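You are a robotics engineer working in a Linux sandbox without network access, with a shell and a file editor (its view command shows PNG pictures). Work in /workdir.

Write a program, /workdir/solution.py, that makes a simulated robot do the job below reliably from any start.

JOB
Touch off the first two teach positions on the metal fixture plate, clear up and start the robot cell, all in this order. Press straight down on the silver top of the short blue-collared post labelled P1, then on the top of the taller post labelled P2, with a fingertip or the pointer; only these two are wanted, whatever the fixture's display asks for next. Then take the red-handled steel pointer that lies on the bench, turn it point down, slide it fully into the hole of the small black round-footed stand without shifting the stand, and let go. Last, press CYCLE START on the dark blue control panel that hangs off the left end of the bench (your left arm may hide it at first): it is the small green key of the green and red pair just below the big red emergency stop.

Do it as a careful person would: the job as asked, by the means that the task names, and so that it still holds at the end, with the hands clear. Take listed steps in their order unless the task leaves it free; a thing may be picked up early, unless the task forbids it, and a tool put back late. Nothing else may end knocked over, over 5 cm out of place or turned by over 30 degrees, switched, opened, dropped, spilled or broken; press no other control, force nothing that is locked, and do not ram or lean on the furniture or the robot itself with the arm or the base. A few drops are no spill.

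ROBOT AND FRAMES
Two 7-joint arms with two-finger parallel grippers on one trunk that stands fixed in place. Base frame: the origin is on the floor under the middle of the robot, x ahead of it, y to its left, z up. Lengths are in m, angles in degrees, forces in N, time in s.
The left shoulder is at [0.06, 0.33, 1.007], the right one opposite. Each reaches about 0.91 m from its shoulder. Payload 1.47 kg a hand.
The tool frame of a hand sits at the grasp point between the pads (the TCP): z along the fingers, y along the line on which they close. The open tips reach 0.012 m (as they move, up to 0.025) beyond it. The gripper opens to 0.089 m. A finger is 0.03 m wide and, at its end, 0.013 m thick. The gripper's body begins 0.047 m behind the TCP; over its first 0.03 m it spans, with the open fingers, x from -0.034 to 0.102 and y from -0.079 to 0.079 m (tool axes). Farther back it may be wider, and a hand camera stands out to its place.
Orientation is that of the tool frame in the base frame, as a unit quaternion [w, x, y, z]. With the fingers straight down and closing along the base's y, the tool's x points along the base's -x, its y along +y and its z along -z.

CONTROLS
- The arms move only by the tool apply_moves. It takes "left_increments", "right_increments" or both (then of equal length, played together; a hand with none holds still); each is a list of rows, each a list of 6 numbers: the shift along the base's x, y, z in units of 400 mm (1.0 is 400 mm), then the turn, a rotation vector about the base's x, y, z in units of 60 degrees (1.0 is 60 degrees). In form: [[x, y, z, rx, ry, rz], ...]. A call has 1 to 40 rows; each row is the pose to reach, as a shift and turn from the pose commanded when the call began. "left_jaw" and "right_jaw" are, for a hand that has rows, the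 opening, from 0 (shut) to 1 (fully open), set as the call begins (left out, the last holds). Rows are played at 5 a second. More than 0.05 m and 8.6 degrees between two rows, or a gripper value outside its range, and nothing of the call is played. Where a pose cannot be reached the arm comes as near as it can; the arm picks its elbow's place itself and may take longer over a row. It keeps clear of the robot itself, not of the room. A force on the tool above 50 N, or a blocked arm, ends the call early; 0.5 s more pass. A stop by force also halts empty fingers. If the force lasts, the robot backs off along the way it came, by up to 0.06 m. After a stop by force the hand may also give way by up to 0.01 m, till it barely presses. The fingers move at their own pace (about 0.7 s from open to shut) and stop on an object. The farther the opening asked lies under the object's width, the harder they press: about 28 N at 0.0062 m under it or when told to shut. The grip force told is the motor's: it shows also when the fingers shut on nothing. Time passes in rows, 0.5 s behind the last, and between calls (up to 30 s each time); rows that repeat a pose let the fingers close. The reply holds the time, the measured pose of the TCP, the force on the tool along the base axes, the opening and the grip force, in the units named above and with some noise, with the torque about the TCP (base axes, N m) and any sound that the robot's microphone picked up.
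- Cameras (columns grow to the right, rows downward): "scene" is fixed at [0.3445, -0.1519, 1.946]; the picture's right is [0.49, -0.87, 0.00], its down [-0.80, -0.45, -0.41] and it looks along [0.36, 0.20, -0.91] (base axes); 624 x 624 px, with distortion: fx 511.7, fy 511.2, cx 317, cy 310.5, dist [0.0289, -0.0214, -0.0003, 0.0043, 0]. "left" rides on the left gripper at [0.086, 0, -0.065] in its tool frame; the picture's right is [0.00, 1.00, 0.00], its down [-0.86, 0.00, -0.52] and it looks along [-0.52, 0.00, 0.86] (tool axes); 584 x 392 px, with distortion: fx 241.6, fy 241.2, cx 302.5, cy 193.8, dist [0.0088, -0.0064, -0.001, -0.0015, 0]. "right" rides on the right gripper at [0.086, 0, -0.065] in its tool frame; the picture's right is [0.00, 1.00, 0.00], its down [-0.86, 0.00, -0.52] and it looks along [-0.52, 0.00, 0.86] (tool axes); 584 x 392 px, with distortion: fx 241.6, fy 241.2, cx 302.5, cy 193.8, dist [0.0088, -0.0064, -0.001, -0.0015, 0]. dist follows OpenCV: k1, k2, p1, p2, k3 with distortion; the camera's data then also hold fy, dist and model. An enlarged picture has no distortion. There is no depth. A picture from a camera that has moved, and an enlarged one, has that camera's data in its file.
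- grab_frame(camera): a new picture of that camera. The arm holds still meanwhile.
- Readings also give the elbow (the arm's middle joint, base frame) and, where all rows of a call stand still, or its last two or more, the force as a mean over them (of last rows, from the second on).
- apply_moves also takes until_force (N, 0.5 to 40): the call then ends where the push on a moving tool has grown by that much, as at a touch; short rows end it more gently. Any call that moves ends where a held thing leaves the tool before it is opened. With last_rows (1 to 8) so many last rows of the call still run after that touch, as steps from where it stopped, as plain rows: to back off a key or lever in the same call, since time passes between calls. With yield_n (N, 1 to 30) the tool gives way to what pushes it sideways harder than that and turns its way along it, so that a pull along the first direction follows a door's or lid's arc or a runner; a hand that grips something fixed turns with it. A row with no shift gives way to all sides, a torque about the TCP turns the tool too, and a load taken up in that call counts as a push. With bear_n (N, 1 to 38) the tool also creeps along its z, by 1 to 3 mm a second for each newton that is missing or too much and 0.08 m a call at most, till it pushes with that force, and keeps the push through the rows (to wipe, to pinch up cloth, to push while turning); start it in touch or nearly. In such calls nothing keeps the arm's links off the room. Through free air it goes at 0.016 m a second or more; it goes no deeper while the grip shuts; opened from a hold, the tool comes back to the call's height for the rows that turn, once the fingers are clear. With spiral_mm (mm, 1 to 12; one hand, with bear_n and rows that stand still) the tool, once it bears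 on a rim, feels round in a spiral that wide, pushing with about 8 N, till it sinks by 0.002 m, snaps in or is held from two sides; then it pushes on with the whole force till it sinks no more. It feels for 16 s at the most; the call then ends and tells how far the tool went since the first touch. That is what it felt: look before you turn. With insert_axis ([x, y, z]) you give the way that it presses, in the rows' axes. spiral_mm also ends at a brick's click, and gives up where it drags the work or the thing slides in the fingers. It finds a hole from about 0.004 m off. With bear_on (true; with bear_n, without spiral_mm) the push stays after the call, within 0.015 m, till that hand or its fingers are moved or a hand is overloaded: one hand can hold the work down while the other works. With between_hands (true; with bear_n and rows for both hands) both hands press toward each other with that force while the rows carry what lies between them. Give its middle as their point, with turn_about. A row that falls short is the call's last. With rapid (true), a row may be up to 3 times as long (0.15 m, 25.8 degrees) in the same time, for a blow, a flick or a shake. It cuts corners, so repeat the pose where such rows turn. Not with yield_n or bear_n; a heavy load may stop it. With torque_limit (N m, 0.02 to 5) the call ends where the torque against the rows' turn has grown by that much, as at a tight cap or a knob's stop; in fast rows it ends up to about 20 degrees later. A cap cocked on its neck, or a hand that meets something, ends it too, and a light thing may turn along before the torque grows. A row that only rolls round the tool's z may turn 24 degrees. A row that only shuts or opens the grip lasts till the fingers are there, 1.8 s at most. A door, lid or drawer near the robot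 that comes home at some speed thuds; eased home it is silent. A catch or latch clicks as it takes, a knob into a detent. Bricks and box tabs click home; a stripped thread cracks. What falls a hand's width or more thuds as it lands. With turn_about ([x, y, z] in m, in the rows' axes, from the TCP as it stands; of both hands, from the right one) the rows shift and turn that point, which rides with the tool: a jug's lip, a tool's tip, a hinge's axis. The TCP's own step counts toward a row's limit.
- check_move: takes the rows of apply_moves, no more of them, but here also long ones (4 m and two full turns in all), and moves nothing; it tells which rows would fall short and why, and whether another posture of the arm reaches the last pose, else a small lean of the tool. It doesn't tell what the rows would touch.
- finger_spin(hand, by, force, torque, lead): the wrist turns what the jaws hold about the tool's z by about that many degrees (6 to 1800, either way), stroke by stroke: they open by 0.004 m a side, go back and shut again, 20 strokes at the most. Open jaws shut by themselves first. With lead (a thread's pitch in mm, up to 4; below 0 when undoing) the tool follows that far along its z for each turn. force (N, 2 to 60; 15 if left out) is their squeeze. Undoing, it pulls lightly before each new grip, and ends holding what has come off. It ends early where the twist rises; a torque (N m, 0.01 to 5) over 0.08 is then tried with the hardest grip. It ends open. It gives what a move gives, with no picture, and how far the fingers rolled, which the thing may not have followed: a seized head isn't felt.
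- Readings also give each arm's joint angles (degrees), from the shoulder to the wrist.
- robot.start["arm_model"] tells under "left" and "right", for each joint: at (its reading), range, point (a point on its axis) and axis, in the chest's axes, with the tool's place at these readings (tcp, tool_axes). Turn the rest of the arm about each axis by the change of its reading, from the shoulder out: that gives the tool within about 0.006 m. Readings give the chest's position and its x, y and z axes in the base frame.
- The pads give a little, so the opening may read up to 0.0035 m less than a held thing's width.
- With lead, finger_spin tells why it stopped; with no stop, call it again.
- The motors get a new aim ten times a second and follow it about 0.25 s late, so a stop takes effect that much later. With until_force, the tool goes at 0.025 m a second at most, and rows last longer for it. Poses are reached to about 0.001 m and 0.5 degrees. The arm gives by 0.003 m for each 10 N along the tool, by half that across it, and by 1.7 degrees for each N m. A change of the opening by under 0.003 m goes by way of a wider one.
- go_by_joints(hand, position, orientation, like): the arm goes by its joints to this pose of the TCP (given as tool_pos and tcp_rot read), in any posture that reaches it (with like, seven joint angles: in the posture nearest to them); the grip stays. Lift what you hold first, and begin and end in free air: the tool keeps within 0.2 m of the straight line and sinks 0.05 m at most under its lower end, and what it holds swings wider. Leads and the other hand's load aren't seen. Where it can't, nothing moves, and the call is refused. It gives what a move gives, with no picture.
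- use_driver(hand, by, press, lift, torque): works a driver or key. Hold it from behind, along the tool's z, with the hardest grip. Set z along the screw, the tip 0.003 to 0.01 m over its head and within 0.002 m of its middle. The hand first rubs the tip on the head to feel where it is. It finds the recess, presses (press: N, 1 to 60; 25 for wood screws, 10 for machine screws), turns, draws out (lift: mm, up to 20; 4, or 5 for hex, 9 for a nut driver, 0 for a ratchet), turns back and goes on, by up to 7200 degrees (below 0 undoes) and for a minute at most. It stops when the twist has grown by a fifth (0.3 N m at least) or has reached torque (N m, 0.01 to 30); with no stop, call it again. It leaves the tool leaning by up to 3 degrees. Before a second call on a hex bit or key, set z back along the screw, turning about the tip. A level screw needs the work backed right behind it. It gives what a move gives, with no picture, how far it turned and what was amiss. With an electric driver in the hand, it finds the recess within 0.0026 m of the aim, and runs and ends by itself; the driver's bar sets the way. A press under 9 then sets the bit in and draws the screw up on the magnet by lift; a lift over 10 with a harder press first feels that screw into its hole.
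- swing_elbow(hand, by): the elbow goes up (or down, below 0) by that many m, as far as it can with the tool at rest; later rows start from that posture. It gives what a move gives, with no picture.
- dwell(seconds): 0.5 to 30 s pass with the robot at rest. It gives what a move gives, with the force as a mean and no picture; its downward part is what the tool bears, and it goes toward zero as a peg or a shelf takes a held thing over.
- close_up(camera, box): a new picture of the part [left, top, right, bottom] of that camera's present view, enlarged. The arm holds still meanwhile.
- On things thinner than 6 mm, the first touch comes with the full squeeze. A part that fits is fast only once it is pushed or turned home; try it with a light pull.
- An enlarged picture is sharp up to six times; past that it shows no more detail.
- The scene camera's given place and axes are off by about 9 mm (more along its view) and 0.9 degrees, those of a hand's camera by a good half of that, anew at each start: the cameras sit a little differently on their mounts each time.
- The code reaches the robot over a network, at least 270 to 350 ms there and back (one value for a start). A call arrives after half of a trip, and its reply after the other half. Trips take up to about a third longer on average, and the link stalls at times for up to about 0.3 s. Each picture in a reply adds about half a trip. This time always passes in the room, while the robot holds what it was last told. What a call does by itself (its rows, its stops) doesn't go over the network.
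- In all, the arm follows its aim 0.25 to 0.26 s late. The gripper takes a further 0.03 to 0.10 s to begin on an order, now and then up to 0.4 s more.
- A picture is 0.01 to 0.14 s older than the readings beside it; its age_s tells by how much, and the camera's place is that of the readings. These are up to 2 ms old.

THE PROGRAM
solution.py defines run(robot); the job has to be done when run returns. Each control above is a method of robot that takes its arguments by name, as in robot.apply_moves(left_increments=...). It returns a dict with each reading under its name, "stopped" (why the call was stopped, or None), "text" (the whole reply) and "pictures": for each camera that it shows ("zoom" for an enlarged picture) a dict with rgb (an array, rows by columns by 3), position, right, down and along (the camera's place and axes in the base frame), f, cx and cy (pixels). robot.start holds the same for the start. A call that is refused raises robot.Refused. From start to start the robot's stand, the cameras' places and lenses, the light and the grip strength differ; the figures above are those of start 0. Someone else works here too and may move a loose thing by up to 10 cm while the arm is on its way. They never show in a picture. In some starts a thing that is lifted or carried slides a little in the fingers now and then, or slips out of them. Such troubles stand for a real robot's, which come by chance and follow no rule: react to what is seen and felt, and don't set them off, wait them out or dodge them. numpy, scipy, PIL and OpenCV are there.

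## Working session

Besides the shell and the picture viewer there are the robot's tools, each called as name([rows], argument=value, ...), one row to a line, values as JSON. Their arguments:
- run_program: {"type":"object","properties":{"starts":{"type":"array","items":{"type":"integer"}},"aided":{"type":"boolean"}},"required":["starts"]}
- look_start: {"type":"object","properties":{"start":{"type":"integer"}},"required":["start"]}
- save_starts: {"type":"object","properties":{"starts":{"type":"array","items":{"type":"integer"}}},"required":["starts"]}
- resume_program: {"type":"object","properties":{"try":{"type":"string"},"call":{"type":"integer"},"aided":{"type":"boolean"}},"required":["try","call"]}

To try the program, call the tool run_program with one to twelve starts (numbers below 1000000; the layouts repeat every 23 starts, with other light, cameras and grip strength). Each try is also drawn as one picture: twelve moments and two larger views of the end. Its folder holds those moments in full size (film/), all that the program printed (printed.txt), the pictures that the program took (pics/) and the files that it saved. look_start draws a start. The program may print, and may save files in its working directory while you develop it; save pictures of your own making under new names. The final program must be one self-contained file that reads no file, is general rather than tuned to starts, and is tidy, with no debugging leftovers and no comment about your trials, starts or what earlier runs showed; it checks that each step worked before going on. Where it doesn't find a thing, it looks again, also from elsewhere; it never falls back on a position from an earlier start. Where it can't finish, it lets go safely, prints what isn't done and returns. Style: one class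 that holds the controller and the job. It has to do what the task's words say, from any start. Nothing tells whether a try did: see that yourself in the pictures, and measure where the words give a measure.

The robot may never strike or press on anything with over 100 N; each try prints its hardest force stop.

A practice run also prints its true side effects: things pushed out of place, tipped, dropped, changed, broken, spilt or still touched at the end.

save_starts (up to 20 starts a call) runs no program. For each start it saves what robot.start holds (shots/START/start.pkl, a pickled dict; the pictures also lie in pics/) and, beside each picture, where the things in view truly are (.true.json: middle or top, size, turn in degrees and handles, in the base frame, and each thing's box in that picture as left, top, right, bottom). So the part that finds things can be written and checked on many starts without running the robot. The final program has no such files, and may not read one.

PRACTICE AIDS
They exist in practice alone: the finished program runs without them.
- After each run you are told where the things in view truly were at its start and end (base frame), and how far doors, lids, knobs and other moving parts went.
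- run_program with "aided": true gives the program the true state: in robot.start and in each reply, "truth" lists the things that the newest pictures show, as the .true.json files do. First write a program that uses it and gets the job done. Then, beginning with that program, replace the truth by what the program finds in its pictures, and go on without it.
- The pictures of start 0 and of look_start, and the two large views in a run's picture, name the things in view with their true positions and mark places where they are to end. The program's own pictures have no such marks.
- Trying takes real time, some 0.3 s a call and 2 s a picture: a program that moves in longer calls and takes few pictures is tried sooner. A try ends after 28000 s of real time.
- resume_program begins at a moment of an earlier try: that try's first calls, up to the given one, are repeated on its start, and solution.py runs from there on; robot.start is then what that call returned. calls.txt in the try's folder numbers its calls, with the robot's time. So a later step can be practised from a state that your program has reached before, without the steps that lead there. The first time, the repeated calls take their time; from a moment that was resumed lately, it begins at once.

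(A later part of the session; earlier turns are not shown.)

run_program(starts=[400,401,402,403,404,405,406,407,408,409,410,411])

```text
start 400: the program ran to its end; ended at 211 s after 138 calls; force stops 0; side effects: none; picture: runs/028_start400/film.png
truly, at the start (base frame, m): touch pad one middle [0.645, -0.24, 0.921], slid to -0.0 (shut 0.0, open 0.005); touch pad two middle [0.785, -0.25, 1.021], slid to -0.0 (shut 0.0, open 0.005); teach pointer middle [0.48, -0.242, 0.859], turned 0.0 degrees; pointer stand top [0.65, -0.1, 0.854], turned -90.0 degrees; cycle start key middle [0.88, 0.274, 1.118], slid to -0.0 (shut 0.0, open 0.002); fixture key middle [0.587, -0.34, 0.941], turned -3.0 degrees; fixture key switch middle [0.601, -0.34, 0.941], turned to 90.0 degrees (shut 0.0, open 90.0); plain spare fixture key middle [0.571, -0.339, 0.909], turned to 0.0 degrees (shut 0.0, open 80.0)
truly, at the end (base frame, m): touch pad one middle [0.645, -0.24, 0.921], slid to -0.0 (shut 0.0, open 0.005); touch pad two middle [0.785, -0.25, 1.021], slid to -0.0 (shut 0.0, open 0.005); teach pointer middle [0.648, -0.098, 0.926], turned 61.0 degrees; pointer stand top [0.65, -0.1, 0.854], turned -90.0 degrees; cycle start key middle [0.88, 0.274, 1.118], slid to -0.0 (shut 0.0, open 0.002); setup key ring middle [0.884, 0.373, 1.089], turned to 0.0 degrees (shut 0.0, open 360.0); control emergency stop middle [0.845, 0.271, 1.192], slid to 0.0 (shut 0.0, open 0.006); black spare setup key middle [0.884, 0.373, 1.07], turned to -0.0 degrees (shut 0.0, open 80.0); setup key middle [0.899, 0.365, 1.1], turned -116.0 degrees; cycle stop key middle [0.868, 0.249, 1.118], slid to -0.0 (shut 0.0, open 0.002); setup key switch middle [0.911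, 0.36, 1.1], turned to -0.0 degrees (shut 0.0, open 90.0); count zero key middle [0.908, 0.331, 1.15], slid to -0.0 (shut 0.0, open 0.002); alarm off button middle [0.888, 0.3, 1.04], slid to -0.0 (shut 0.0, open 0.004); lower out button middle [0.903, 0.331, 1.04], slid to -0.0 (shut 0.0, open 0.004); reset key middle [0.905, 0.325, 1.195], slid to -0.0 (shut 0.0, open 0.002); feed stop key middle [0.92, 0.357, 1.15], slid to -0.0 (shut 0.0, open 0.002)
truly, parts that move: touch pad one slides from 0 (shut) to 5 (open) mm: -0 at the start, -0 to 5 on the way, -0 at the end; touch pad two slides from 0 (shut) to 5 (open) mm: -0 at the start, -0 to 5 on the way, -0 at the end; cycle start key slides from 0 (shut) to 2 (open) mm: -0 at the start, -0 to 1.6 on the way, -0 at the end; fixture key switch turns from 0 (shut) to 90 (open) degrees: 90 at the start, 90 to 90 on the way, 90 at the end; plain spare fixture key turns from 0 (shut) to 80 (open) degrees: 0 at the start, 0 to 0 on the way, 0 at the end; control emergency stop slides from 0 (shut) to 6 (open) mm: 0 at the start, 0 to 0 on the way, 0 at the end; cycle stop key slides from 0 (shut) to 2 (open) mm: -0 at the start, -0 to -0 on the way, -0 at the end; del key slides from 0 (shut) to 2 (open) mm: -0 at the start, -0 to -0 on the way, -0 at the end
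Done: P1 and P2 touched off, pointer in its stand, CYCLE START pressed.

start 401: the program ran to its end; ended at 199 s after 130 calls; force stops 0; side effects: none; picture: runs/028_start401/film.png
truly, at the start (base frame, m): touch pad one middle [0.595, -0.29, 0.921], slid to -0.0 (shut 0.0, open 0.005); touch pad two middle [0.735, -0.3, 1.021], slid to -0.0 (shut 0.0, open 0.005); teach pointer middle [0.43, -0.293, 0.859], turned 0.0 degrees; pointer stand top [0.6, -0.15, 0.854], turned -90.0 degrees; cycle start key middle [0.83, 0.224, 1.118], slid to -0.0 (shut 0.0, open 0.002)
truly, at the end (base frame, m): touch pad one middle [0.595, -0.29, 0.921], slid to -0.0 (shut 0.0, open 0.005); touch pad two middle [0.735, -0.3, 1.021], slid to -0.0 (shut 0.0, open 0.005); teach pointer middle [0.597, -0.151, 0.926], turned 59.0 degrees; pointer stand top [0.6, -0.15, 0.854], turned -90.0 degrees; cycle start key middle [0.83, 0.224, 1.118], slid to -0.0 (shut 0.0, open 0.002); control emergency stop middle [0.795, 0.22, 1.192], slid to 0.0 (shut 0.0, open 0.006); setup key ring middle [0.834, 0.322, 1.089], turned to 0.0 degrees (shut 0.0, open 360.0); black spare setup key middle [0.834, 0.322, 1.07], turned to -0.0 degrees (shut 0.0, open 80.0); setup key middle [0.849, 0.315, 1.1], turned -116.0 degrees; cycle stop key middle [0.818, 0.199, 1.118], slid to -0.0 (shut 0.0, open 0.002); setup key switch middle [0.861, 0.309, 1.1], turned to -0.0 degrees (shut 0.0, open 90.0); alarm off button middle [0.838, 0.249, 1.04], slid to -0.0 (shut 0.0, open 0.004); count zero key middle [0.858, 0.281, 1.15], slid to -0.0 (shut 0.0, open 0.002); lower out button middle [0.853, 0.28, 1.04], slid to -0.0 (shut 0.0, open 0.004); reset key middle [0.855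, 0.275, 1.195], slid to -0.0 (shut 0.0, open 0.002); feed stop key middle [0.87, 0.306, 1.15], slid to -0.0 (shut 0.0, open 0.002)
truly, parts that move: touch pad one slides from 0 (shut) to 5 (open) mm: -0 at the start, -0 to 5 on the way, -0 at the end; touch pad two slides from 0 (shut) to 5 (open) mm: -0 at the start, -0 to 4.6 on the way, -0 at the end; cycle start key slides from 0 (shut) to 2 (open) mm: -0 at the start, -0 to 1.6 on the way, -0 at the end; control emergency stop slides from 0 (shut) to 6 (open) mm: 0 at the start, 0 to 0 on the way, 0 at the end; cycle stop key slides from 0 (shut) to 2 (open) mm: -0 at the start, -0 to -0 on the way, -0 at the end; del key slides from 0 (shut) to 2 (open) mm: -0 at the start, -0 to -0 on the way, -0 at the end; = key slides from 0 (shut) to 2 (open) mm: -0 at the start, -0 to -0 on the way, -0 at the end; letter u key slides from 0 (shut) to 2 (open) mm: -0 at the start, -0 to -0 on the way, -0 at the end
Done: P1 and P2 touched off, pointer in its stand, CYCLE START pressed.

start 402: the program ran to its end; ended at 202 s after 135 calls; force stops 0; side effects: none; picture: runs/028_start402/film.png
truly, at the start (base frame, m): touch pad one middle [0.595, -0.24, 0.921], slid to -0.0 (shut 0.0, open 0.005); touch pad two middle [0.735, -0.25, 1.021], slid to -0.0 (shut 0.0, open 0.005); teach pointer middle [0.43, -0.243, 0.859], turned 0.0 degrees; pointer stand top [0.6, -0.1, 0.854], turned -90.0 degrees
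truly, at the end (base frame, m): touch pad one middle [0.595, -0.24, 0.921], slid to -0.0 (shut 0.0, open 0.005); touch pad two middle [0.735, -0.25, 1.021], slid to -0.0 (shut 0.0, open 0.005); teach pointer middle [0.6, -0.097, 0.926], turned 60.0 degrees; pointer stand top [0.6, -0.1, 0.854], turned -90.0 degrees; cycle start key middle [0.83, 0.274, 1.118], slid to -0.0 (shut 0.0, open 0.002); setup key ring middle [0.834, 0.372, 1.089], turned to 0.0 degrees (shut 0.0, open 360.0); control emergency stop middle [0.795, 0.27, 1.192], slid to 0.0 (shut 0.0, open 0.006); black spare setup key middle [0.834, 0.372, 1.07], turned to -0.0 degrees (shut 0.0, open 80.0); setup key middle [0.849, 0.365, 1.1], turned -116.0 degrees; cycle stop key middle [0.818, 0.249, 1.118], slid to -0.0 (shut 0.0, open 0.002); setup key switch middle [0.861, 0.359, 1.1], turned to -0.0 degrees (shut 0.0, open 90.0); alarm off button middle [0.838, 0.299, 1.04], slid to -0.0 (shut 0.0, open 0.004); count zero key middle [0.858, 0.331, 1.15], slid to -0.0 (shut 0.0, open 0.002); lower out button middle [0.853, 0.33, 1.04], slid to -0.0 (shut 0.0, open 0.004); reset key middle [0.855, 0.325, 1.195], slid to -0.0 (shut 0.0, open 0.002); feed stop key middle [0.87, 0.356, 1.15], slid to -0.0 (shut 0.0, open 0.002)
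truly, parts that move: touch pad one slides from 0 (shut) to 5 (open) mm: -0 at the start, -0 to 5 on the way, -0 at the end; touch pad two slides from 0 (shut) to 5 (open) mm: -0 at the start, -0 to 4.7 on the way, -0 at the end; control emergency stop slides from 0 (shut) to 6 (open) mm: 0 at the start, 0 to 0 on the way, 0 at the end; cycle stop key slides from 0 (shut) to 2 (open) mm: -0 at the start, -0 to -0 on the way, -0 at the end; del key slides from 0 (shut) to 2 (open) mm: -0 at the start, -0 to -0 on the way, -0 at the end; letter u key slides from 0 (shut) to 2 (open) mm: -0 at the start, -0 to -0 on the way, -0 at the end; = key slides from 0 (shut) to 2 (open) mm: -0 at the start, -0 to -0 on the way, -0 at the end; reset key slides from 0 (shut) to 2 (open) mm: -0 at the start, -0 to -0 on the way, -0 at the end
Done: P1 and P2 touched off, pointer in its stand, CYCLE START pressed.

start 403: the program ran to its end; ended at 199 s after 136 calls; force stops 0; side effects: none; picture: runs/028_start403/film.png
truly, at the start (base frame, m): touch pad one middle [0.645, -0.24, 0.921], slid to -0.0 (shut 0.0, open 0.005); touch pad two middle [0.785, -0.25, 1.021], slid to -0.0 (shut 0.0, open 0.005); teach pointer middle [0.48, -0.242, 0.859], turned 0.0 degrees; pointer stand top [0.65, -0.1, 0.854], turned -90.0 degrees; cycle start key middle [0.88, 0.274, 1.118], slid to -0.0 (shut 0.0, open 0.002); fixture key middle [0.587, -0.34, 0.941], turned -3.0 degrees; fixture key switch middle [0.601, -0.34, 0.941], turned to 90.0 degrees (shut 0.0, open 90.0); plain spare fixture key middle [0.571, -0.339, 0.909], turned to 0.0 degrees (shut 0.0, open 80.0)
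truly, at the end (base frame, m): touch pad one middle [0.645, -0.24, 0.921], slid to -0.0 (shut 0.0, open 0.005); touch pad two middle [0.785, -0.25, 1.021], slid to -0.0 (shut 0.0, open 0.005); teach pointer middle [0.648, -0.098, 0.927], turned 61.0 degrees; pointer stand top [0.65, -0.1, 0.854], turned -90.0 degrees; cycle start key middle [0.88, 0.274, 1.118], slid to -0.0 (shut 0.0, open 0.002); setup key ring middle [0.884, 0.373, 1.089], turned to 0.0 degrees (shut 0.0, open 360.0); control emergency stop middle [0.845, 0.271, 1.192], slid to 0.0 (shut 0.0, open 0.006); black spare setup key middle [0.884, 0.373, 1.07], turned to -0.0 degrees (shut 0.0, open 80.0); setup key middle [0.899, 0.365, 1.1], turned -116.0 degrees; cycle stop key middle [0.868, 0.249, 1.118], slid to -0.0 (shut 0.0, open 0.002); setup key switch middle [0.911, 0.36, 1.1], turned to -0.0 degrees (shut 0.0, open 90.0); alarm off button middle [0.888, 0.3, 1.04], slid to -0.0 (shut 0.0, open 0.004); count zero key middle [0.908, 0.331, 1.15], slid to -0.0 (shut 0.0, open 0.002); lower out button middle [0.903, 0.331, 1.04], slid to -0.0 (shut 0.0, open 0.004); reset key middle [0.905, 0.325, 1.195], slid to -0.0 (shut 0.0, open 0.002); feed stop key middle [0.92, 0.357, 1.15], slid to -0.0 (shut 0.0, open 0.002)
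truly, parts that move: touch pad one slides from 0 (shut) to 5 (open) mm: -0 at the start, -0 to 5 on the way, -0 at the end; touch pad two slides from 0 (shut) to 5 (open) mm: -0 at the start, -0 to 5 on the way, -0 at the end; cycle start key slides from 0 (shut) to 2 (open) mm: -0 at the start, -0 to 1.6 on the way, -0 at the end; fixture key switch turns from 0 (shut) to 90 (open) degrees: 90 at the start, 90 to 90 on the way, 90 at the end; plain spare fixture key turns from 0 (shut) to 80 (open) degrees: 0 at the start, 0 to 0 on the way, 0 at the end; control emergency stop slides from 0 (shut) to 6 (open) mm: 0 at the start, 0 to 0 on the way, 0 at the end; cycle stop key slides from 0 (shut) to 2 (open) mm: -0 at the start, -0 to -0 on the way, -0 at the end; del key slides from 0 (shut) to 2 (open) mm: -0 at the start, -0 to -0 on the way, -0 at the end
Done: P1 and P2 touched off, pointer in its stand, CYCLE START pressed.

start 404: the program ran to its end; ended at 243 s after 156 calls; force stops 0; side effects: none; picture: runs/028_start404/film.png
truly, at the start (base frame, m): touch pad one middle [0.595, -0.29, 0.921], slid to -0.0 (shut 0.0, open 0.005); touch pad two middle [0.735, -0.3, 1.021], slid to -0.0 (shut 0.0, open 0.005); teach pointer middle [0.43, -0.293, 0.859], turned 0.0 degrees; pointer stand top [0.6, -0.15, 0.854], turned -90.0 degrees
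truly, at the end (base frame, m): touch pad one middle [0.595, -0.29, 0.921], slid to -0.0 (shut 0.0, open 0.005); touch pad two middle [0.735, -0.3, 1.021], slid to -0.0 (shut 0.0, open 0.005); teach pointer middle [0.597, -0.149, 0.926], turned 51.0 degrees; pointer stand top [0.6, -0.15, 0.854], turned -90.0 degrees; cycle start key middle [0.83, 0.224, 1.118], slid to -0.0 (shut 0.0, open 0.002); setup key ring middle [0.834, 0.322, 1.089], turned to 0.0 degrees (shut 0.0, open 360.0); control emergency stop middle [0.795, 0.22, 1.192], slid to 0.0 (shut 0.0, open 0.006); black spare setup key middle [0.834, 0.322, 1.07], turned to -0.0 degrees (shut 0.0, open 80.0); setup key middle [0.849, 0.315, 1.1], turned -116.0 degrees; cycle stop key middle [0.818, 0.199, 1.118], slid to -0.0 (shut 0.0, open 0.002); setup key switch middle [0.861, 0.309, 1.1], turned to -0.0 degrees (shut 0.0, open 90.0); count zero key middle [0.858, 0.281, 1.15], slid to -0.0 (shut 0.0, open 0.002); alarm off button middle [0.838, 0.249, 1.04], slid to -0.0 (shut 0.0, open 0.004); lower out button middle [0.853, 0.28, 1.04], slid to -0.0 (shut 0.0, open 0.004); reset key middle [0.855, 0.275, 1.195], slid to -0.0 (shut 0.0, open 0.002); feed stop key middle [0.87, 0.306, 1.15], slid to -0.0 (shut 0.0, open 0.002)
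truly, parts that move: touch pad one slides from 0 (shut) to 5 (open) mm: -0 at the start, -0 to 5 on the way, -0 at the end; touch pad two slides from 0 (shut) to 5 (open) mm: -0 at the start, -0 to 5 on the way, -0 at the end; control emergency stop slides from 0 (shut) to 6 (open) mm: 0 at the start, 0 to 0 on the way, 0 at the end; cycle stop key slides from 0 (shut) to 2 (open) mm: -0 at the start, -0 to -0 on the way, -0 at the end; del key slides from 0 (shut) to 2 (open) mm: -0 at the start, -0 to -0 on the way, -0 at the end; = key slides from 0 (shut) to 2 (open) mm: -0 at the start, -0 to -0 on the way, -0 at the end; letter u key slides from 0 (shut) to 2 (open) mm: -0 at the start, -0 to -0 on the way, -0 at the end; letter n key slides from 0 (shut) to 2 (open) mm: -0 at the start, -0 to -0 on the way, -0 at the end
Done: P1 and P2 touched off, pointer in its stand, CYCLE START pressed.

start 405: the program ran to its end; ended at 203 s after 145 calls; force stops 0; side effects: none; picture: runs/028_start405/film.png
truly, at the start (base frame, m): touch pad one middle [0.595, -0.24, 0.921], slid to -0.0 (shut 0.0, open 0.005); touch pad two middle [0.735, -0.25, 1.021], slid to -0.0 (shut 0.0, open 0.005); teach pointer middle [0.43, -0.243, 0.859], turned 0.0 degrees; pointer stand top [0.6, -0.1, 0.854], turned -90.0 degrees; cycle start key middle [0.83, 0.274, 1.118], slid to -0.0 (shut 0.0, open 0.002)
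truly, at the end (base frame, m): touch pad one middle [0.595, -0.24, 0.921], slid to -0.0 (shut 0.0, open 0.005); touch pad two middle [0.735, -0.25, 1.021], slid to -0.0 (shut 0.0, open 0.005); teach pointer middle [0.596, -0.099, 0.926], turned 56.0 degrees; pointer stand top [0.6, -0.1, 0.854], turned -90.0 degrees; cycle start key middle [0.83, 0.274, 1.118], slid to -0.0 (shut 0.0, open 0.002); setup key ring middle [0.834, 0.372, 1.089], turned to 0.0 degrees (shut 0.0, open 360.0); control emergency stop middle [0.795, 0.27, 1.192], slid to 0.0 (shut 0.0, open 0.006); black spare setup key middle [0.834, 0.372, 1.07], turned to -0.0 degrees (shut 0.0, open 80.0); setup key middle [0.849, 0.365, 1.1], turned -116.0 degrees; cycle stop key middle [0.818, 0.249, 1.118], slid to -0.0 (shut 0.0, open 0.002); setup key switch middle [0.861, 0.359, 1.1], turned to -0.0 degrees (shut 0.0, open 90.0); alarm off button middle [0.838, 0.299, 1.04], slid to -0.0 (shut 0.0, open 0.004); count zero key middle [0.858, 0.331, 1.15], slid to -0.0 (shut 0.0, open 0.002); lower out button middle [0.853, 0.33, 1.04], slid to -0.0 (shut 0.0, open 0.004); reset key middle [0.855, 0.325, 1.195], slid to -0.0 (shut 0.0, open 0.002); feed stop key middle [0.87, 0.356, 1.15], slid to -0.0 (shut 0.0, open 0.002)
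truly, parts that move: touch pad one slides from 0 (shut) to 5 (open) mm: -0 at the start, -0 to 5 on the way, -0 at the end; touch pad two slides from 0 (shut) to 5 (open) mm: -0 at the start, -0 to 5 on the way, -0 at the end; cycle start key slides from 0 (shut) to 2 (open) mm: -0 at the start, -0 to 1.6 on the way, -0 at the end; control emergency stop slides from 0 (shut) to 6 (open) mm: 0 at the start, 0 to 0 on the way, 0 at the end; cycle stop key slides from 0 (shut) to 2 (open) mm: -0 at the start, -0 to -0 on the way, -0 at the end; del key slides from 0 (shut) to 2 (open) mm: -0 at the start, -0 to -0 on the way, -0 at the end; letter u key slides from 0 (shut) to 2 (open) mm: -0 at the start, -0 to -0 on the way, -0 at the end; = key slides from 0 (shut) to 2 (open) mm: -0 at the start, -0 to -0 on the way, -0 at the end
Done: P1 and P2 touched off, pointer in its stand, CYCLE START pressed.

start 406: the program ran to its end; ended at 199 s after 130 calls; force stops 0; side effects: none; picture: runs/028_start406/film.png
truly, at the start (base frame, m): touch pad one middle [0.595, -0.29, 0.921], slid to -0.0 (shut 0.0, open 0.005); touch pad two middle [0.735, -0.3, 1.021], slid to -0.0 (shut 0.0, open 0.005); teach pointer middle [0.43, -0.293, 0.859], turned 0.0 degrees; pointer stand top [0.6, -0.15, 0.854], turned -90.0 degrees; cycle start key middle [0.83, 0.224, 1.118], slid to -0.0 (shut 0.0, open 0.002); fixture key middle [0.537, -0.39, 0.941], turned -3.0 degrees; fixture key switch middle [0.551, -0.39, 0.941], turned to 90.0 degrees (shut 0.0, open 90.0); plain spare fixture key middle [0.521, -0.389, 0.909], turned to 0.0 degrees (shut 0.0, open 80.0)
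truly, at the end (base frame, m): touch pad one middle [0.595, -0.29, 0.921], slid to -0.0 (shut 0.0, open 0.005); touch pad two middle [0.735, -0.3, 1.021], slid to -0.0 (shut 0.0, open 0.005); teach pointer middle [0.597, -0.149, 0.926], turned 60.0 degrees; pointer stand top [0.6, -0.15, 0.854], turned -90.0 degrees; cycle start key middle [0.83, 0.224, 1.118], slid to -0.0 (shut 0.0, open 0.002); setup key ring middle [0.834, 0.322, 1.089], turned to 0.0 degrees (shut 0.0, open 360.0); control emergency stop middle [0.795, 0.22, 1.192], slid to 0.0 (shut 0.0, open 0.006); black spare setup key middle [0.834, 0.322, 1.07], turned to -0.0 degrees (shut 0.0, open 80.0); setup key middle [0.849, 0.315, 1.1], turned -116.0 degrees; cycle stop key middle [0.818, 0.199, 1.118], slid to -0.0 (shut 0.0, open 0.002); setup key switch middle [0.861, 0.309, 1.1], turned to -0.0 degrees (shut 0.0, open 90.0); count zero key middle [0.858, 0.281, 1.15], slid to -0.0 (shut 0.0, open 0.002); alarm off button middle [0.838, 0.249, 1.04], slid to -0.0 (shut 0.0, open 0.004); lower out button middle [0.853, 0.28, 1.04], slid to -0.0 (shut 0.0, open 0.004); reset key middle [0.855, 0.275, 1.195], slid to -0.0 (shut 0.0, open 0.002); feed stop key middle [0.87, 0.306, 1.15], slid to -0.0 (shut 0.0, open 0.002)
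truly, parts that move: touch pad one slides from 0 (shut) to 5 (open) mm: -0 at the start, -0 to 5 on the way, -0 at the end; touch pad two slides from 0 (shut) to 5 (open) mm: -0 at the start, -0 to 5 on the way, -0 at the end; cycle start key slides from 0 (shut) to 2 (open) mm: -0 at the start, -0 to 1.6 on the way, -0 at the end; fixture key switch turns from 0 (shut) to 90 (open) degrees: 90 at the start, 90 to 90 on the way, 90 at the end; plain spare fixture key turns from 0 (shut) to 80 (open) degrees: 0 at the start, 0 to 0 on the way, 0 at the end; control emergency stop slides from 0 (shut) to 6 (open) mm: 0 at the start, 0 to 0 on the way, 0 at the end; cycle stop key slides from 0 (shut) to 2 (open) mm: -0 at the start, -0 to -0 on the way, -0 at the end; del key slides from 0 (shut) to 2 (open) mm: -0 at the start, -0 to -0 on the way, -0 at the end
Done: P1 and P2 touched off, pointer in its stand, CYCLE START pressed.

start 407: the program ran to its end; ended at 197 s after 133 calls; force stops 0; side effects: none; picture: runs/028_start407/film.png
truly, at the start (base frame, m): touch pad one middle [0.595, -0.24, 0.921], slid to -0.0 (shut 0.0, open 0.005); touch pad two middle [0.735, -0.25, 1.021], slid to -0.0 (shut 0.0, open 0.005); teach pointer middle [0.43, -0.242, 0.859], turned 0.0 degrees; pointer stand top [0.6, -0.1, 0.854], turned -90.0 degrees; cycle start key middle [0.83, 0.274, 1.118], slid to -0.0 (shut 0.0, open 0.002); fixture key middle [0.537, -0.34, 0.941], turned -3.0 degrees; fixture key switch middle [0.551, -0.34, 0.941], turned to 90.0 degrees (shut 0.0, open 90.0); plain spare fixture key middle [0.521, -0.339, 0.909], turned to 0.0 degrees (shut 0.0, open 80.0); touch pad three middle [0.635, -0.34, 0.961],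 slid to -0.0 (shut 0.0, open 0.005)
truly, at the end (base frame, m): touch pad one middle [0.595, -0.24, 0.921], slid to -0.0 (shut 0.0, open 0.005); touch pad two middle [0.735, -0.25, 1.021], slid to -0.0 (shut 0.0, open 0.005); teach pointer middle [0.601, -0.097, 0.926], turned 60.0 degrees; pointer stand top [0.6, -0.1, 0.854], turned -90.0 degrees; cycle start key middle [0.83, 0.274, 1.118], slid to -0.0 (shut 0.0, open 0.002); control emergency stop middle [0.795, 0.271, 1.192], slid to 0.0 (shut 0.0, open 0.006); setup key ring middle [0.834, 0.373, 1.089], turned to 0.0 degrees (shut 0.0, open 360.0); black spare setup key middle [0.834, 0.373, 1.07], turned to -0.0 degrees (shut 0.0, open 80.0); setup key middle [0.849, 0.365, 1.1], turned -116.0 degrees; cycle stop key middle [0.818, 0.249, 1.118], slid to -0.0 (shut 0.0, open 0.002); setup key switch middle [0.861, 0.36, 1.1], turned to -0.0 degrees (shut 0.0, open 90.0); alarm off button middle [0.838, 0.3, 1.04], slid to -0.0 (shut 0.0, open 0.004); count zero key middle [0.858, 0.331, 1.15], slid to -0.0 (shut 0.0, open 0.002); lower out button middle [0.853, 0.331, 1.04], slid to -0.0 (shut 0.0, open 0.004); reset key middle [0.855, 0.325, 1.195], slid to -0.0 (shut 0.0, open 0.002); feed stop key middle [0.87, 0.357, 1.15], slid to -0.0 (shut 0.0, open 0.002)
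truly, parts that move: touch pad one slides from 0 (shut) to 5 (open) mm: -0 at the start, -0 to 4.9 on the way, -0 at the end; touch pad two slides from 0 (shut) to 5 (open) mm: -0 at the start, -0 to 5 on the way, -0 at the end; cycle start key slides from 0 (shut) to 2 (open) mm: -0 at the start, -0 to 1.6 on the way, -0 at the end; fixture key switch turns from 0 (shut) to 90 (open) degrees: 90 at the start, 90 to 90 on the way, 90 at the end; plain spare fixture key turns from 0 (shut) to 80 (open) degrees: 0 at the start, 0 to 0 on the way, 0 at the end; touch pad three slides from 0 (shut) to 5 (open) mm: -0 at the start, -0 to -0 on the way, -0 at the end; control emergency stop slides from 0 (shut) to 6 (open) mm: 0 at the start, 0 to 0 on the way, 0 at the end; cycle stop key slides from 0 (shut) to 2 (open) mm: -0 at the start, -0 to -0 on the way, -0 at the end
Done: P1 and P2 touched off, pointer in its stand, CYCLE START pressed.

start 408: the program ran to its end; ended at 202 s after 131 calls; force stops 0; side effects: none; picture: runs/028_start408/film.png
truly, at the start (base frame, m): touch pad one middle [0.595, -0.24, 0.921], slid to -0.0 (shut 0.0, open 0.005); touch pad two middle [0.735, -0.25, 1.021], slid to -0.0 (shut 0.0, open 0.005); teach pointer middle [0.43, -0.242, 0.859], turned 0.0 degrees; pointer stand top [0.6, -0.1, 0.854], turned -90.0 degrees; cycle start key middle [0.83, 0.274, 1.118], slid to -0.0 (shut 0.0, open 0.002); fixture key middle [0.537, -0.34, 0.941], turned -3.0 degrees; fixture key switch middle [0.551, -0.34, 0.941], turned to 90.0 degrees (shut 0.0, open 90.0); plain spare fixture key middle [0.521, -0.339, 0.909], turned to 0.0 degrees (shut 0.0, open 80.0); touch pad three middle [0.635, -0.34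, 0.961], slid to -0.0 (shut 0.0, open 0.005)
truly, at the end (base frame, m): touch pad one middle [0.595, -0.24, 0.921], slid to -0.0 (shut 0.0, open 0.005); touch pad two middle [0.735, -0.25, 1.021], slid to -0.0 (shut 0.0, open 0.005); teach pointer middle [0.601, -0.103, 0.926], turned 55.0 degrees; pointer stand top [0.6, -0.1, 0.854], turned -90.0 degrees; cycle start key middle [0.83, 0.274, 1.118], slid to -0.0 (shut 0.0, open 0.002); setup key ring middle [0.834, 0.373, 1.089], turned to 0.0 degrees (shut 0.0, open 360.0); control emergency stop middle [0.795, 0.271, 1.192], slid to 0.0 (shut 0.0, open 0.006); black spare setup key middle [0.834, 0.373, 1.07], turned to -0.0 degrees (shut 0.0, open 80.0); setup key middle [0.849, 0.365, 1.1], turned -116.0 degrees; cycle stop key middle [0.818, 0.249, 1.118], slid to -0.0 (shut 0.0, open 0.002); setup key switch middle [0.861, 0.36, 1.1], turned to -0.0 degrees (shut 0.0, open 90.0); alarm off button middle [0.838, 0.3, 1.04], slid to -0.0 (shut 0.0, open 0.004); count zero key middle [0.858, 0.331, 1.15], slid to -0.0 (shut 0.0, open 0.002); lower out button middle [0.853, 0.331, 1.04], slid to -0.0 (shut 0.0, open 0.004); reset key middle [0.855, 0.325, 1.195], slid to -0.0 (shut 0.0, open 0.002); feed stop key middle [0.87, 0.357, 1.15], slid to -0.0 (shut 0.0, open 0.002)
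truly, parts that move: touch pad one slides from 0 (shut) to 5 (open) mm: -0 at the start, -0 to 5 on the way, -0 at the end; touch pad two slides from 0 (shut) to 5 (open) mm: -0 at the start, -0 to 5 on the way, -0 at the end; cycle start key slides from 0 (shut) to 2 (open) mm: -0 at the start, -0 to 1.6 on the way, -0 at the end; fixture key switch turns from 0 (shut) to 90 (open) degrees: 90 at the start, 90 to 90 on the way, 90 at the end; plain spare fixture key turns from 0 (shut) to 80 (open) degrees: 0 at the start, 0 to 0 on the way, 0 at the end; touch pad three slides from 0 (shut) to 5 (open) mm: -0 at the start, -0 to -0 on the way, -0 at the end; control emergency stop slides from 0 (shut) to 6 (open) mm: 0 at the start, 0 to 0 on the way, 0 at the end; cycle stop key slides from 0 (shut) to 2 (open) mm: -0 at the start, -0 to -0 on the way, -0 at the end
Done: P1 and P2 touched off, pointer in its stand, CYCLE START pressed.

start 409: the program ran to its end; ended at 222 s after 147 calls; force stops 0; side effects: none; picture: runs/028_start409/film.png
truly, at the start (base frame, m): touch pad one middle [0.595, -0.24, 0.921], slid to -0.0 (shut 0.0, open 0.005); touch pad two middle [0.735, -0.25, 1.021], slid to -0.0 (shut 0.0, open 0.005); teach pointer middle [0.43, -0.243, 0.859], turned 0.0 degrees; pointer stand top [0.6, -0.1, 0.854], turned -90.0 degrees; cycle start key middle [0.83, 0.274, 1.118], slid to -0.0 (shut 0.0, open 0.002); fixture key middle [0.537, -0.34, 0.941], turned -3.0 degrees; fixture key switch middle [0.551, -0.34, 0.941], turned to 90.0 degrees (shut 0.0, open 90.0); plain spare fixture key middle [0.521, -0.339, 0.909], turned to 0.0 degrees (shut 0.0, open 80.0); touch pad three middle [0.635, -0.34,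 0.961], slid to -0.0 (shut 0.0, open 0.005)
truly, at the end (base frame, m): touch pad one middle [0.595, -0.24, 0.921], slid to -0.0 (shut 0.0, open 0.005); touch pad two middle [0.735, -0.25, 1.021], slid to -0.0 (shut 0.0, open 0.005); teach pointer middle [0.598, -0.099, 0.926], turned 59.0 degrees; pointer stand top [0.6, -0.1, 0.854], turned -90.0 degrees; cycle start key middle [0.83, 0.274, 1.118], slid to -0.0 (shut 0.0, open 0.002); setup key ring middle [0.834, 0.372, 1.089], turned to 0.0 degrees (shut 0.0, open 360.0); control emergency stop middle [0.795, 0.27, 1.192], slid to 0.0 (shut 0.0, open 0.006); black spare setup key middle [0.834, 0.372, 1.07], turned to -0.0 degrees (shut 0.0, open 80.0); setup key middle [0.849, 0.365, 1.1], turned -116.0 degrees; cycle stop key middle [0.818, 0.249, 1.118], slid to -0.0 (shut 0.0, open 0.002); setup key switch middle [0.861, 0.359, 1.1], turned to -0.0 degrees (shut 0.0, open 90.0); count zero key middle [0.858, 0.331, 1.15], slid to -0.0 (shut 0.0, open 0.002); alarm off button middle [0.838, 0.299, 1.04], slid to -0.0 (shut 0.0, open 0.004); lower out button middle [0.853, 0.33, 1.04], slid to -0.0 (shut 0.0, open 0.004); reset key middle [0.855, 0.325, 1.195], slid to -0.0 (shut 0.0, open 0.002); feed stop key middle [0.87, 0.356, 1.15], slid to -0.0 (shut 0.0, open 0.002)
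truly, parts that move: touch pad one slides from 0 (shut) to 5 (open) mm: -0 at the start, -0 to 4.9 on the way, -0 at the end; touch pad two slides from 0 (shut) to 5 (open) mm: -0 at the start, -0 to 4.9 on the way, -0 at the end; cycle start key slides from 0 (shut) to 2 (open) mm: -0 at the start, -0 to 1.6 on the way, -0 at the end; fixture key switch turns from 0 (shut) to 90 (open) degrees: 90 at the start, 90 to 90 on the way, 90 at the end; plain spare fixture key turns from 0 (shut) to 80 (open) degrees: 0 at the start, 0 to 0 on the way, 0 at the end; touch pad three slides from 0 (shut) to 5 (open) mm: -0 at the start, -0 to -0 on the way, -0 at the end; control emergency stop slides from 0 (shut) to 6 (open) mm: 0 at the start, 0 to 0 on the way, 0 at the end; del key slides from 0 (shut) to 2 (open) mm: -0 at the start, -0 to -0 on the way, -0 at the end
Done: P1 and P2 touched off, pointer in its stand, CYCLE START pressed.

start 410: the program ran to its end; ended at 232 s after 145 calls; force stops 0; side effects: none; picture: runs/028_start410/film.png
truly, at the start (base frame, m): touch pad one middle [0.595, -0.24, 0.921], slid to -0.0 (shut 0.0, open 0.005); touch pad two middle [0.735, -0.25, 1.021], slid to -0.0 (shut 0.0, open 0.005); teach pointer middle [0.43, -0.243, 0.859], turned 0.0 degrees; pointer stand top [0.6, -0.1, 0.854], turned -90.0 degrees; cycle start key middle [0.83, 0.274, 1.118], slid to -0.0 (shut 0.0, open 0.002); fixture key middle [0.537, -0.34, 0.941], turned -3.0 degrees; fixture key switch middle [0.551, -0.34, 0.941], turned to 90.0 degrees (shut 0.0, open 90.0); plain spare fixture key middle [0.521, -0.339, 0.909], turned to 0.0 degrees (shut 0.0, open 80.0); touch pad three middle [0.635, -0.34, 0.961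], slid to -0.0 (shut 0.0, open 0.005)
truly, at the end (base frame, m): touch pad one middle [0.595, -0.24, 0.921], slid to -0.0 (shut 0.0, open 0.005); touch pad two middle [0.735, -0.25, 1.021], slid to -0.0 (shut 0.0, open 0.005); teach pointer middle [0.602, -0.098, 0.927], turned 51.0 degrees; pointer stand top [0.6, -0.1, 0.854], turned -90.0 degrees; cycle start key middle [0.83, 0.274, 1.118], slid to -0.0 (shut 0.0, open 0.002); setup key ring middle [0.834, 0.372, 1.089], turned to 0.0 degrees (shut 0.0, open 360.0); control emergency stop middle [0.795, 0.27, 1.192], slid to 0.0 (shut 0.0, open 0.006); black spare setup key middle [0.834, 0.372, 1.07], turned to -0.0 degrees (shut 0.0, open 80.0); setup key middle [0.849, 0.365, 1.1], turned -116.0 degrees; cycle stop key middle [0.818, 0.249, 1.118], slid to -0.0 (shut 0.0, open 0.002); setup key switch middle [0.861, 0.359, 1.1], turned to -0.0 degrees (shut 0.0, open 90.0); alarm off button middle [0.838, 0.299, 1.04], slid to -0.0 (shut 0.0, open 0.004); count zero key middle [0.858, 0.331, 1.15], slid to -0.0 (shut 0.0, open 0.002); lower out button middle [0.853, 0.33, 1.04], slid to -0.0 (shut 0.0, open 0.004); reset key middle [0.855, 0.325, 1.195], slid to -0.0 (shut 0.0, open 0.002); feed stop key middle [0.87, 0.356, 1.15], slid to -0.0 (shut 0.0, open 0.002)
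truly, parts that move: touch pad one slides from 0 (shut) to 5 (open) mm: -0 at the start, -0 to 5 on the way, -0 at the end; touch pad two slides from 0 (shut) to 5 (open) mm: -0 at the start, -0 to 4.9 on the way, -0 at the end; cycle start key slides from 0 (shut) to 2 (open) mm: -0 at the start, -0 to 1.6 on the way, -0 at the end; fixture key switch turns from 0 (shut) to 90 (open) degrees: 90 at the start, 90 to 90 on the way, 90 at the end; plain spare fixture key turns from 0 (shut) to 80 (open) degrees: 0 at the start, 0 to 0 on the way, 0 at the end; touch pad three slides from 0 (shut) to 5 (open) mm: -0 at the start, -0 to -0 on the way, -0 at the end; control emergency stop slides from 0 (shut) to 6 (open) mm: 0 at the start, 0 to 0 on the way, 0 at the end; cycle stop key slides from 0 (shut) to 2 (open) mm: -0 at the start, -0 to -0 on the way, -0 at the end
The pointer slipped out of the fingers.
Done: P1 and P2 touched off, pointer in its stand, CYCLE START pressed.

start 411: the program ran to its end; ended at 205 s after 133 calls; force stops 0; side effects: none; picture: runs/028_start411/film.png
truly, at the start (base frame, m): touch pad one middle [0.595, -0.24, 0.921], slid to -0.0 (shut 0.0, open 0.005); touch pad two middle [0.735, -0.25, 1.021], slid to -0.0 (shut 0.0, open 0.005); teach pointer middle [0.43, -0.243, 0.859], turned 0.0 degrees; pointer stand top [0.6, -0.1, 0.854], turned -90.0 degrees
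truly, at the end (base frame, m): touch pad one middle [0.595, -0.24, 0.921], slid to -0.0 (shut 0.0, open 0.005); touch pad two middle [0.735, -0.25, 1.021], slid to -0.0 (shut 0.0, open 0.005); teach pointer middle [0.598, -0.099, 0.926], turned 60.0 degrees; pointer stand top [0.6, -0.1, 0.854], turned -90.0 degrees; cycle start key middle [0.83, 0.274, 1.118], slid to -0.0 (shut 0.0, open 0.002); control emergency stop middle [0.795, 0.27, 1.192], slid to 0.0 (shut 0.0, open 0.006); setup key ring middle [0.834, 0.372, 1.089], turned to 0.0 degrees (shut 0.0, open 360.0); black spare setup key middle [0.834, 0.372, 1.07], turned to -0.0 degrees (shut 0.0, open 80.0); setup key middle [0.849, 0.365, 1.1], turned -116.0 degrees; cycle stop key middle [0.818, 0.249, 1.118], slid to -0.0 (shut 0.0, open 0.002); setup key switch middle [0.861, 0.359, 1.1], turned to -0.0 degrees (shut 0.0, open 90.0); count zero key middle [0.858, 0.331, 1.15], slid to -0.0 (shut 0.0, open 0.002); alarm off button middle [0.838, 0.299, 1.04], slid to -0.0 (shut 0.0, open 0.004); lower out button middle [0.853, 0.33, 1.04], slid to -0.0 (shut 0.0, open 0.004); reset key middle [0.855, 0.325, 1.195], slid to -0.0 (shut 0.0, open 0.002); feed stop key middle [0.87, 0.356, 1.15], slid to -0.0 (shut 0.0, open 0.002)
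truly, parts that move: touch pad one slides from 0 (shut) to 5 (open) mm: -0 at the start, -0 to 5 on the way, -0 at the end; touch pad two slides from 0 (shut) to 5 (open) mm: -0 at the start, -0 to 5 on the way, -0 at the end; control emergency stop slides from 0 (shut) to 6 (open) mm: 0 at the start, 0 to 0 on the way, 0 at the end; cycle stop key slides from 0 (shut) to 2 (open) mm: -0 at the start, -0 to -0 on the way, -0 at the end; del key slides from 0 (shut) to 2 (open) mm: -0 at the start, -0 to -0 on the way, -0 at the end; letter u key slides from 0 (shut) to 2 (open) mm: -0 at the start, -0 to -0 on the way, -0 at the end; = key slides from 0 (shut) to 2 (open) mm: -0 at the start, -0 to -0 on the way, -0 at the end; reset key slides from 0 (shut) to 2 (open) mm: -0 at the start, -0 to -0 on the way, -0 at the end
Done: P1 and P2 touched off, pointer in its stand, CYCLE START pressed.
```

View /workdir/runs/028_start410/film.png

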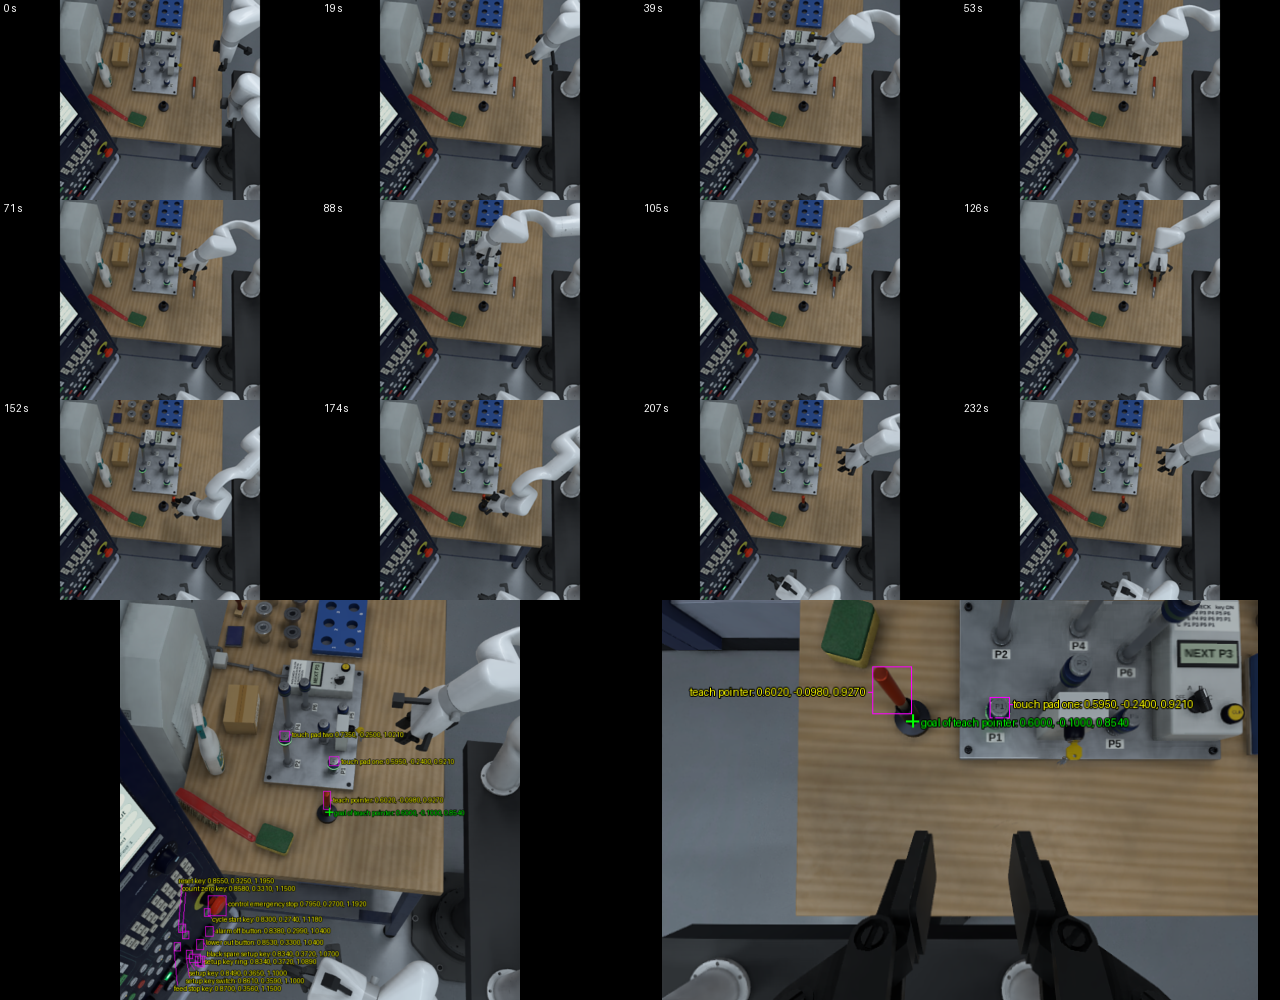

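View /workdir/runs/028_start404/film.png

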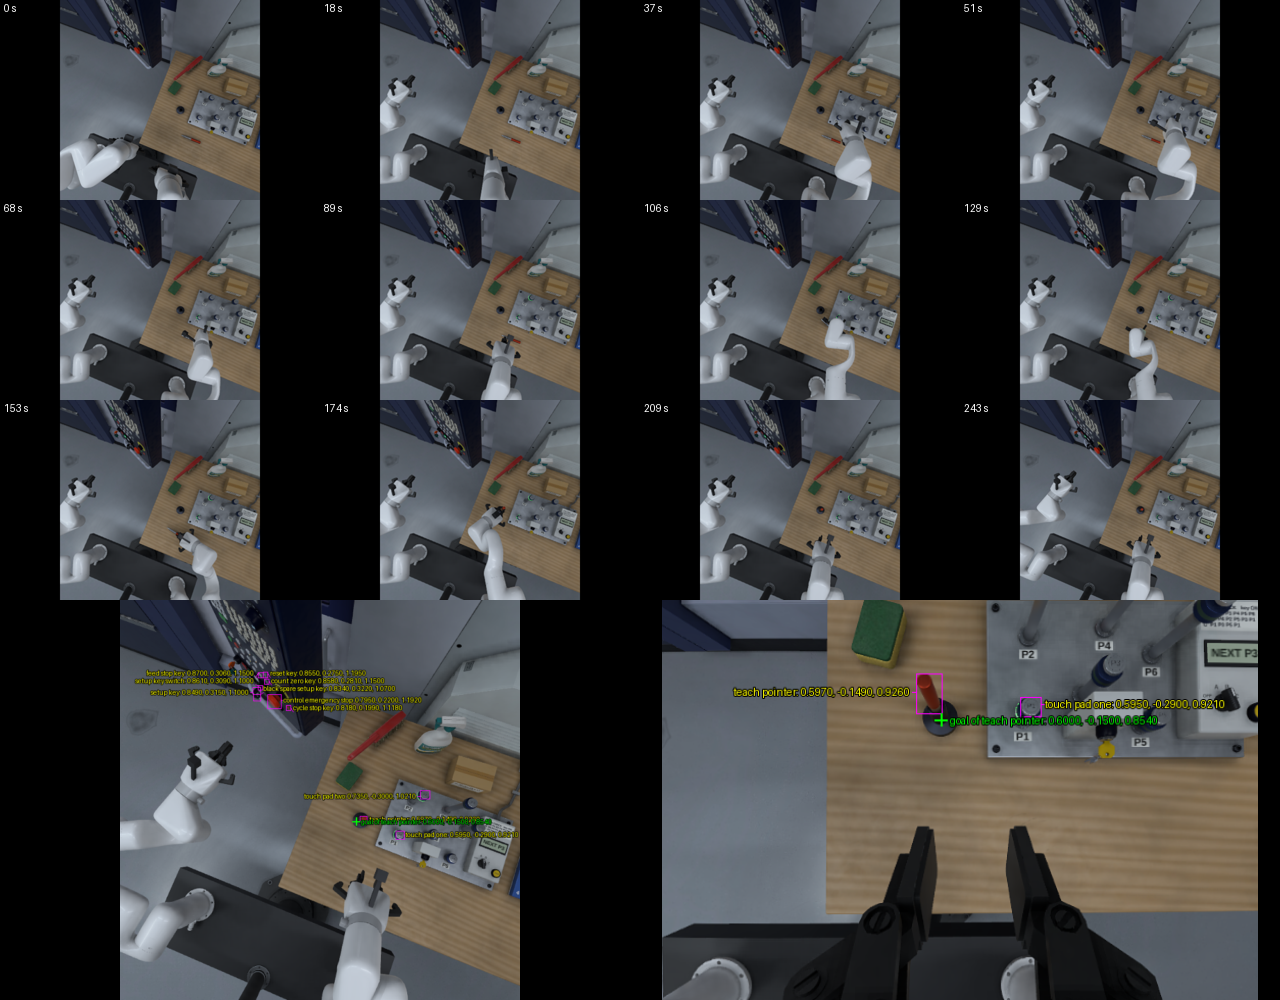

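```bash
cd /workdir && for s in 402 404 411; do echo == $s; tail -12 runs/028_start$s/calls.txt | cut -c1-200; ls runs/028_start$s runs/028_start$s/film; done; echo; cut -c1-120 runs/028_start404/calls.txt | sed -n 60,130p
```

```text
== 402
124 183.7 s apply_moves
125 185.7 s apply_moves
126 186.0 s close_up
127 186.6 s check_move
128 188.4 s apply_moves
129 188.7 s close_up
130 189.2 s check_move
131 190.8 s apply_moves
132 192.7 s apply_moves
133 197.9 s apply_moves
134 199.8 s apply_moves
135 202.0 s apply_moves
runs/028_start402:
calls.txt
film
film.png
pics
printed.txt
solution.py

runs/028_start402/film:
00_0s.png
01_17s.png
02_29s.png
03_48s.png
04_61s.png
05_79s.png
06_93s.png
07_111s.png
08_128s.png
09_157s.png
10_176s.png
11_202s.png
== 404
145 223.8 s apply_moves
146 225.8 s apply_moves
147 226.1 s close_up
148 226.7 s check_move
149 228.6 s apply_moves
150 229.0 s close_up
151 229.6 s check_move
152 231.4 s apply_moves
153 233.4 s apply_moves
154 239.1 s apply_moves
155 240.9 s apply_moves
156 243.2 s apply_moves
runs/028_start404:
calls.txt
film
film.png
pics
printed.txt
solution.py

runs/028_start404/film:
00_0s.png
01_18s.png
02_37s.png
03_51s.png
04_68s.png
05_89s.png
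06_106s.png
07_129s.png
08_153s.png
09_174s.png
10_209s.png
11_243s.png
== 411
122 185.8 s apply_moves
123 187.8 s apply_moves
124 188.2 s close_up
125 188.9 s check_move
126 190.8 s apply_moves
127 191.1 s close_up
128 191.7 s check_move
129 193.4 s apply_moves
130 195.3 s apply_moves
131 200.3 s apply_moves
132 202.1 s apply_moves
133 204.4 s apply_moves
runs/028_start411:
calls.txt
film
film.png
pics
printed.txt
solution.py

runs/028_start411/film:
00_0s.png
01_18s.png
02_30s.png
03_51s.png
04_68s.png
05_80s.png
06_96s.png
07_109s.png
08_131s.png
09_156s.png
10_177s.png
11_205s.png

60 89.6 s close_up
61 92.3 s apply_moves
62 92.6 s grab_frame
63 93.2 s close_up
64 94.6 s check_move
65 97.1 s apply_moves
66 99.5 s apply_moves
67 99.9 s grab_frame
68 100.4 s close_up
69 101.7 s check_move
70 103.2 s apply_moves
71 106.0 s apply_moves
72 107.5 s apply_moves
73 107.9 s grab_frame
74 108.5 s close_up
75 110.5 s apply_moves
76 113.2 s apply_moves
77 115.7 s apply_moves
78 117.2 s apply_moves
79 119.2 s apply_moves
80 121.4 s apply_moves
81 121.9 s check_move
82 124.1 s apply_moves
83 128.6 s apply_moves
84 130.0 s apply_moves
85 132.1 s apply_moves
86 134.5 s apply_moves
87 134.8 s grab_frame
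88 135.3 s close_up
89 136.7 s check_move
90 139.4 s apply_moves
91 139.7 s grab_frame
92 140.3 s close_up
93 142.4 s apply_moves
94 145.0 s apply_moves
95 147.4 s apply_moves
96 148.8 s apply_moves
97 151.1 s apply_moves
98 153.3 s apply_moves
99 153.7 s check_move
100 157.3 s apply_moves
101 161.0 s apply_moves
102 161.3 s check_move
103 163.8 s apply_moves
104 164.1 s close_up
105 164.8 s grab_frame
106 165.5 s close_up
107 166.0 s close_up
108 166.5 s close_up
109 169.9 s apply_moves
110 172.2 s apply_moves
111 172.5 s close_up
112 173.3 s grab_frame
113 173.9 s close_up
114 174.4 s close_up
115 174.9 s close_up
116 178.1 s apply_moves
117 180.0 s apply_moves
118 186.4 s apply_moves
119 189.1 s apply_moves
120 189.5 s grab_frame
121 191.8 s apply_moves
122 194.1 s apply_moves
123 195.8 s apply_moves
124 197.8 s apply_moves
125 198.2 s check_move
126 199.6 s apply_moves
127 200.0 s grab_frame
128 200.6 s check_move
129 203.2 s apply_moves
130 205.9 s apply_moves
```

```bash
cd /workdir && python3 - <<'E'
import cv2,glob,numpy as np
rows=[]
for s in (402,404,411,405):
    fs=sorted(glob.glob(f'runs/028_start{s}/film/*.png'))
    a,b=cv2.imread(fs[-2]),cv2.imread(fs[-1])
    ga=lambda im: im[...,1].astype(int)-np.maximum(im[...,0],im[...,2])
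    d=cv2.GaussianBlur(np.float32(ga(b)-ga(a)),(0,0),1.5)
    y,x=np.unravel_index(d.argmax(),d.shape); print(s,a.shape,x,y,d.max())
    x=int(np.clip(x,70,a.shape[1]-70));y=int(np.clip(y,70,a.shape[0]-70))
    col=np.vstack([cv2.resize(i[y-70:y+70,x-70:x+70],(320,320),interpolation=cv2.INTER_CUBIC) for i in (a,b)])
    cv2.putText(col,str(s),(5,20),0,0.7,(255,255,255),2)
    rows.append(col)
cv2.imwrite('dev/panel_check.png',np.hstack(rows))
E
```

```text
402 (400, 640, 3) 175 173 7.34097
404 (400, 640, 3) 394 231 8.450293
411 (400, 640, 3) 232 108 7.801388
405 (400, 640, 3) 395 186 7.7311754
```

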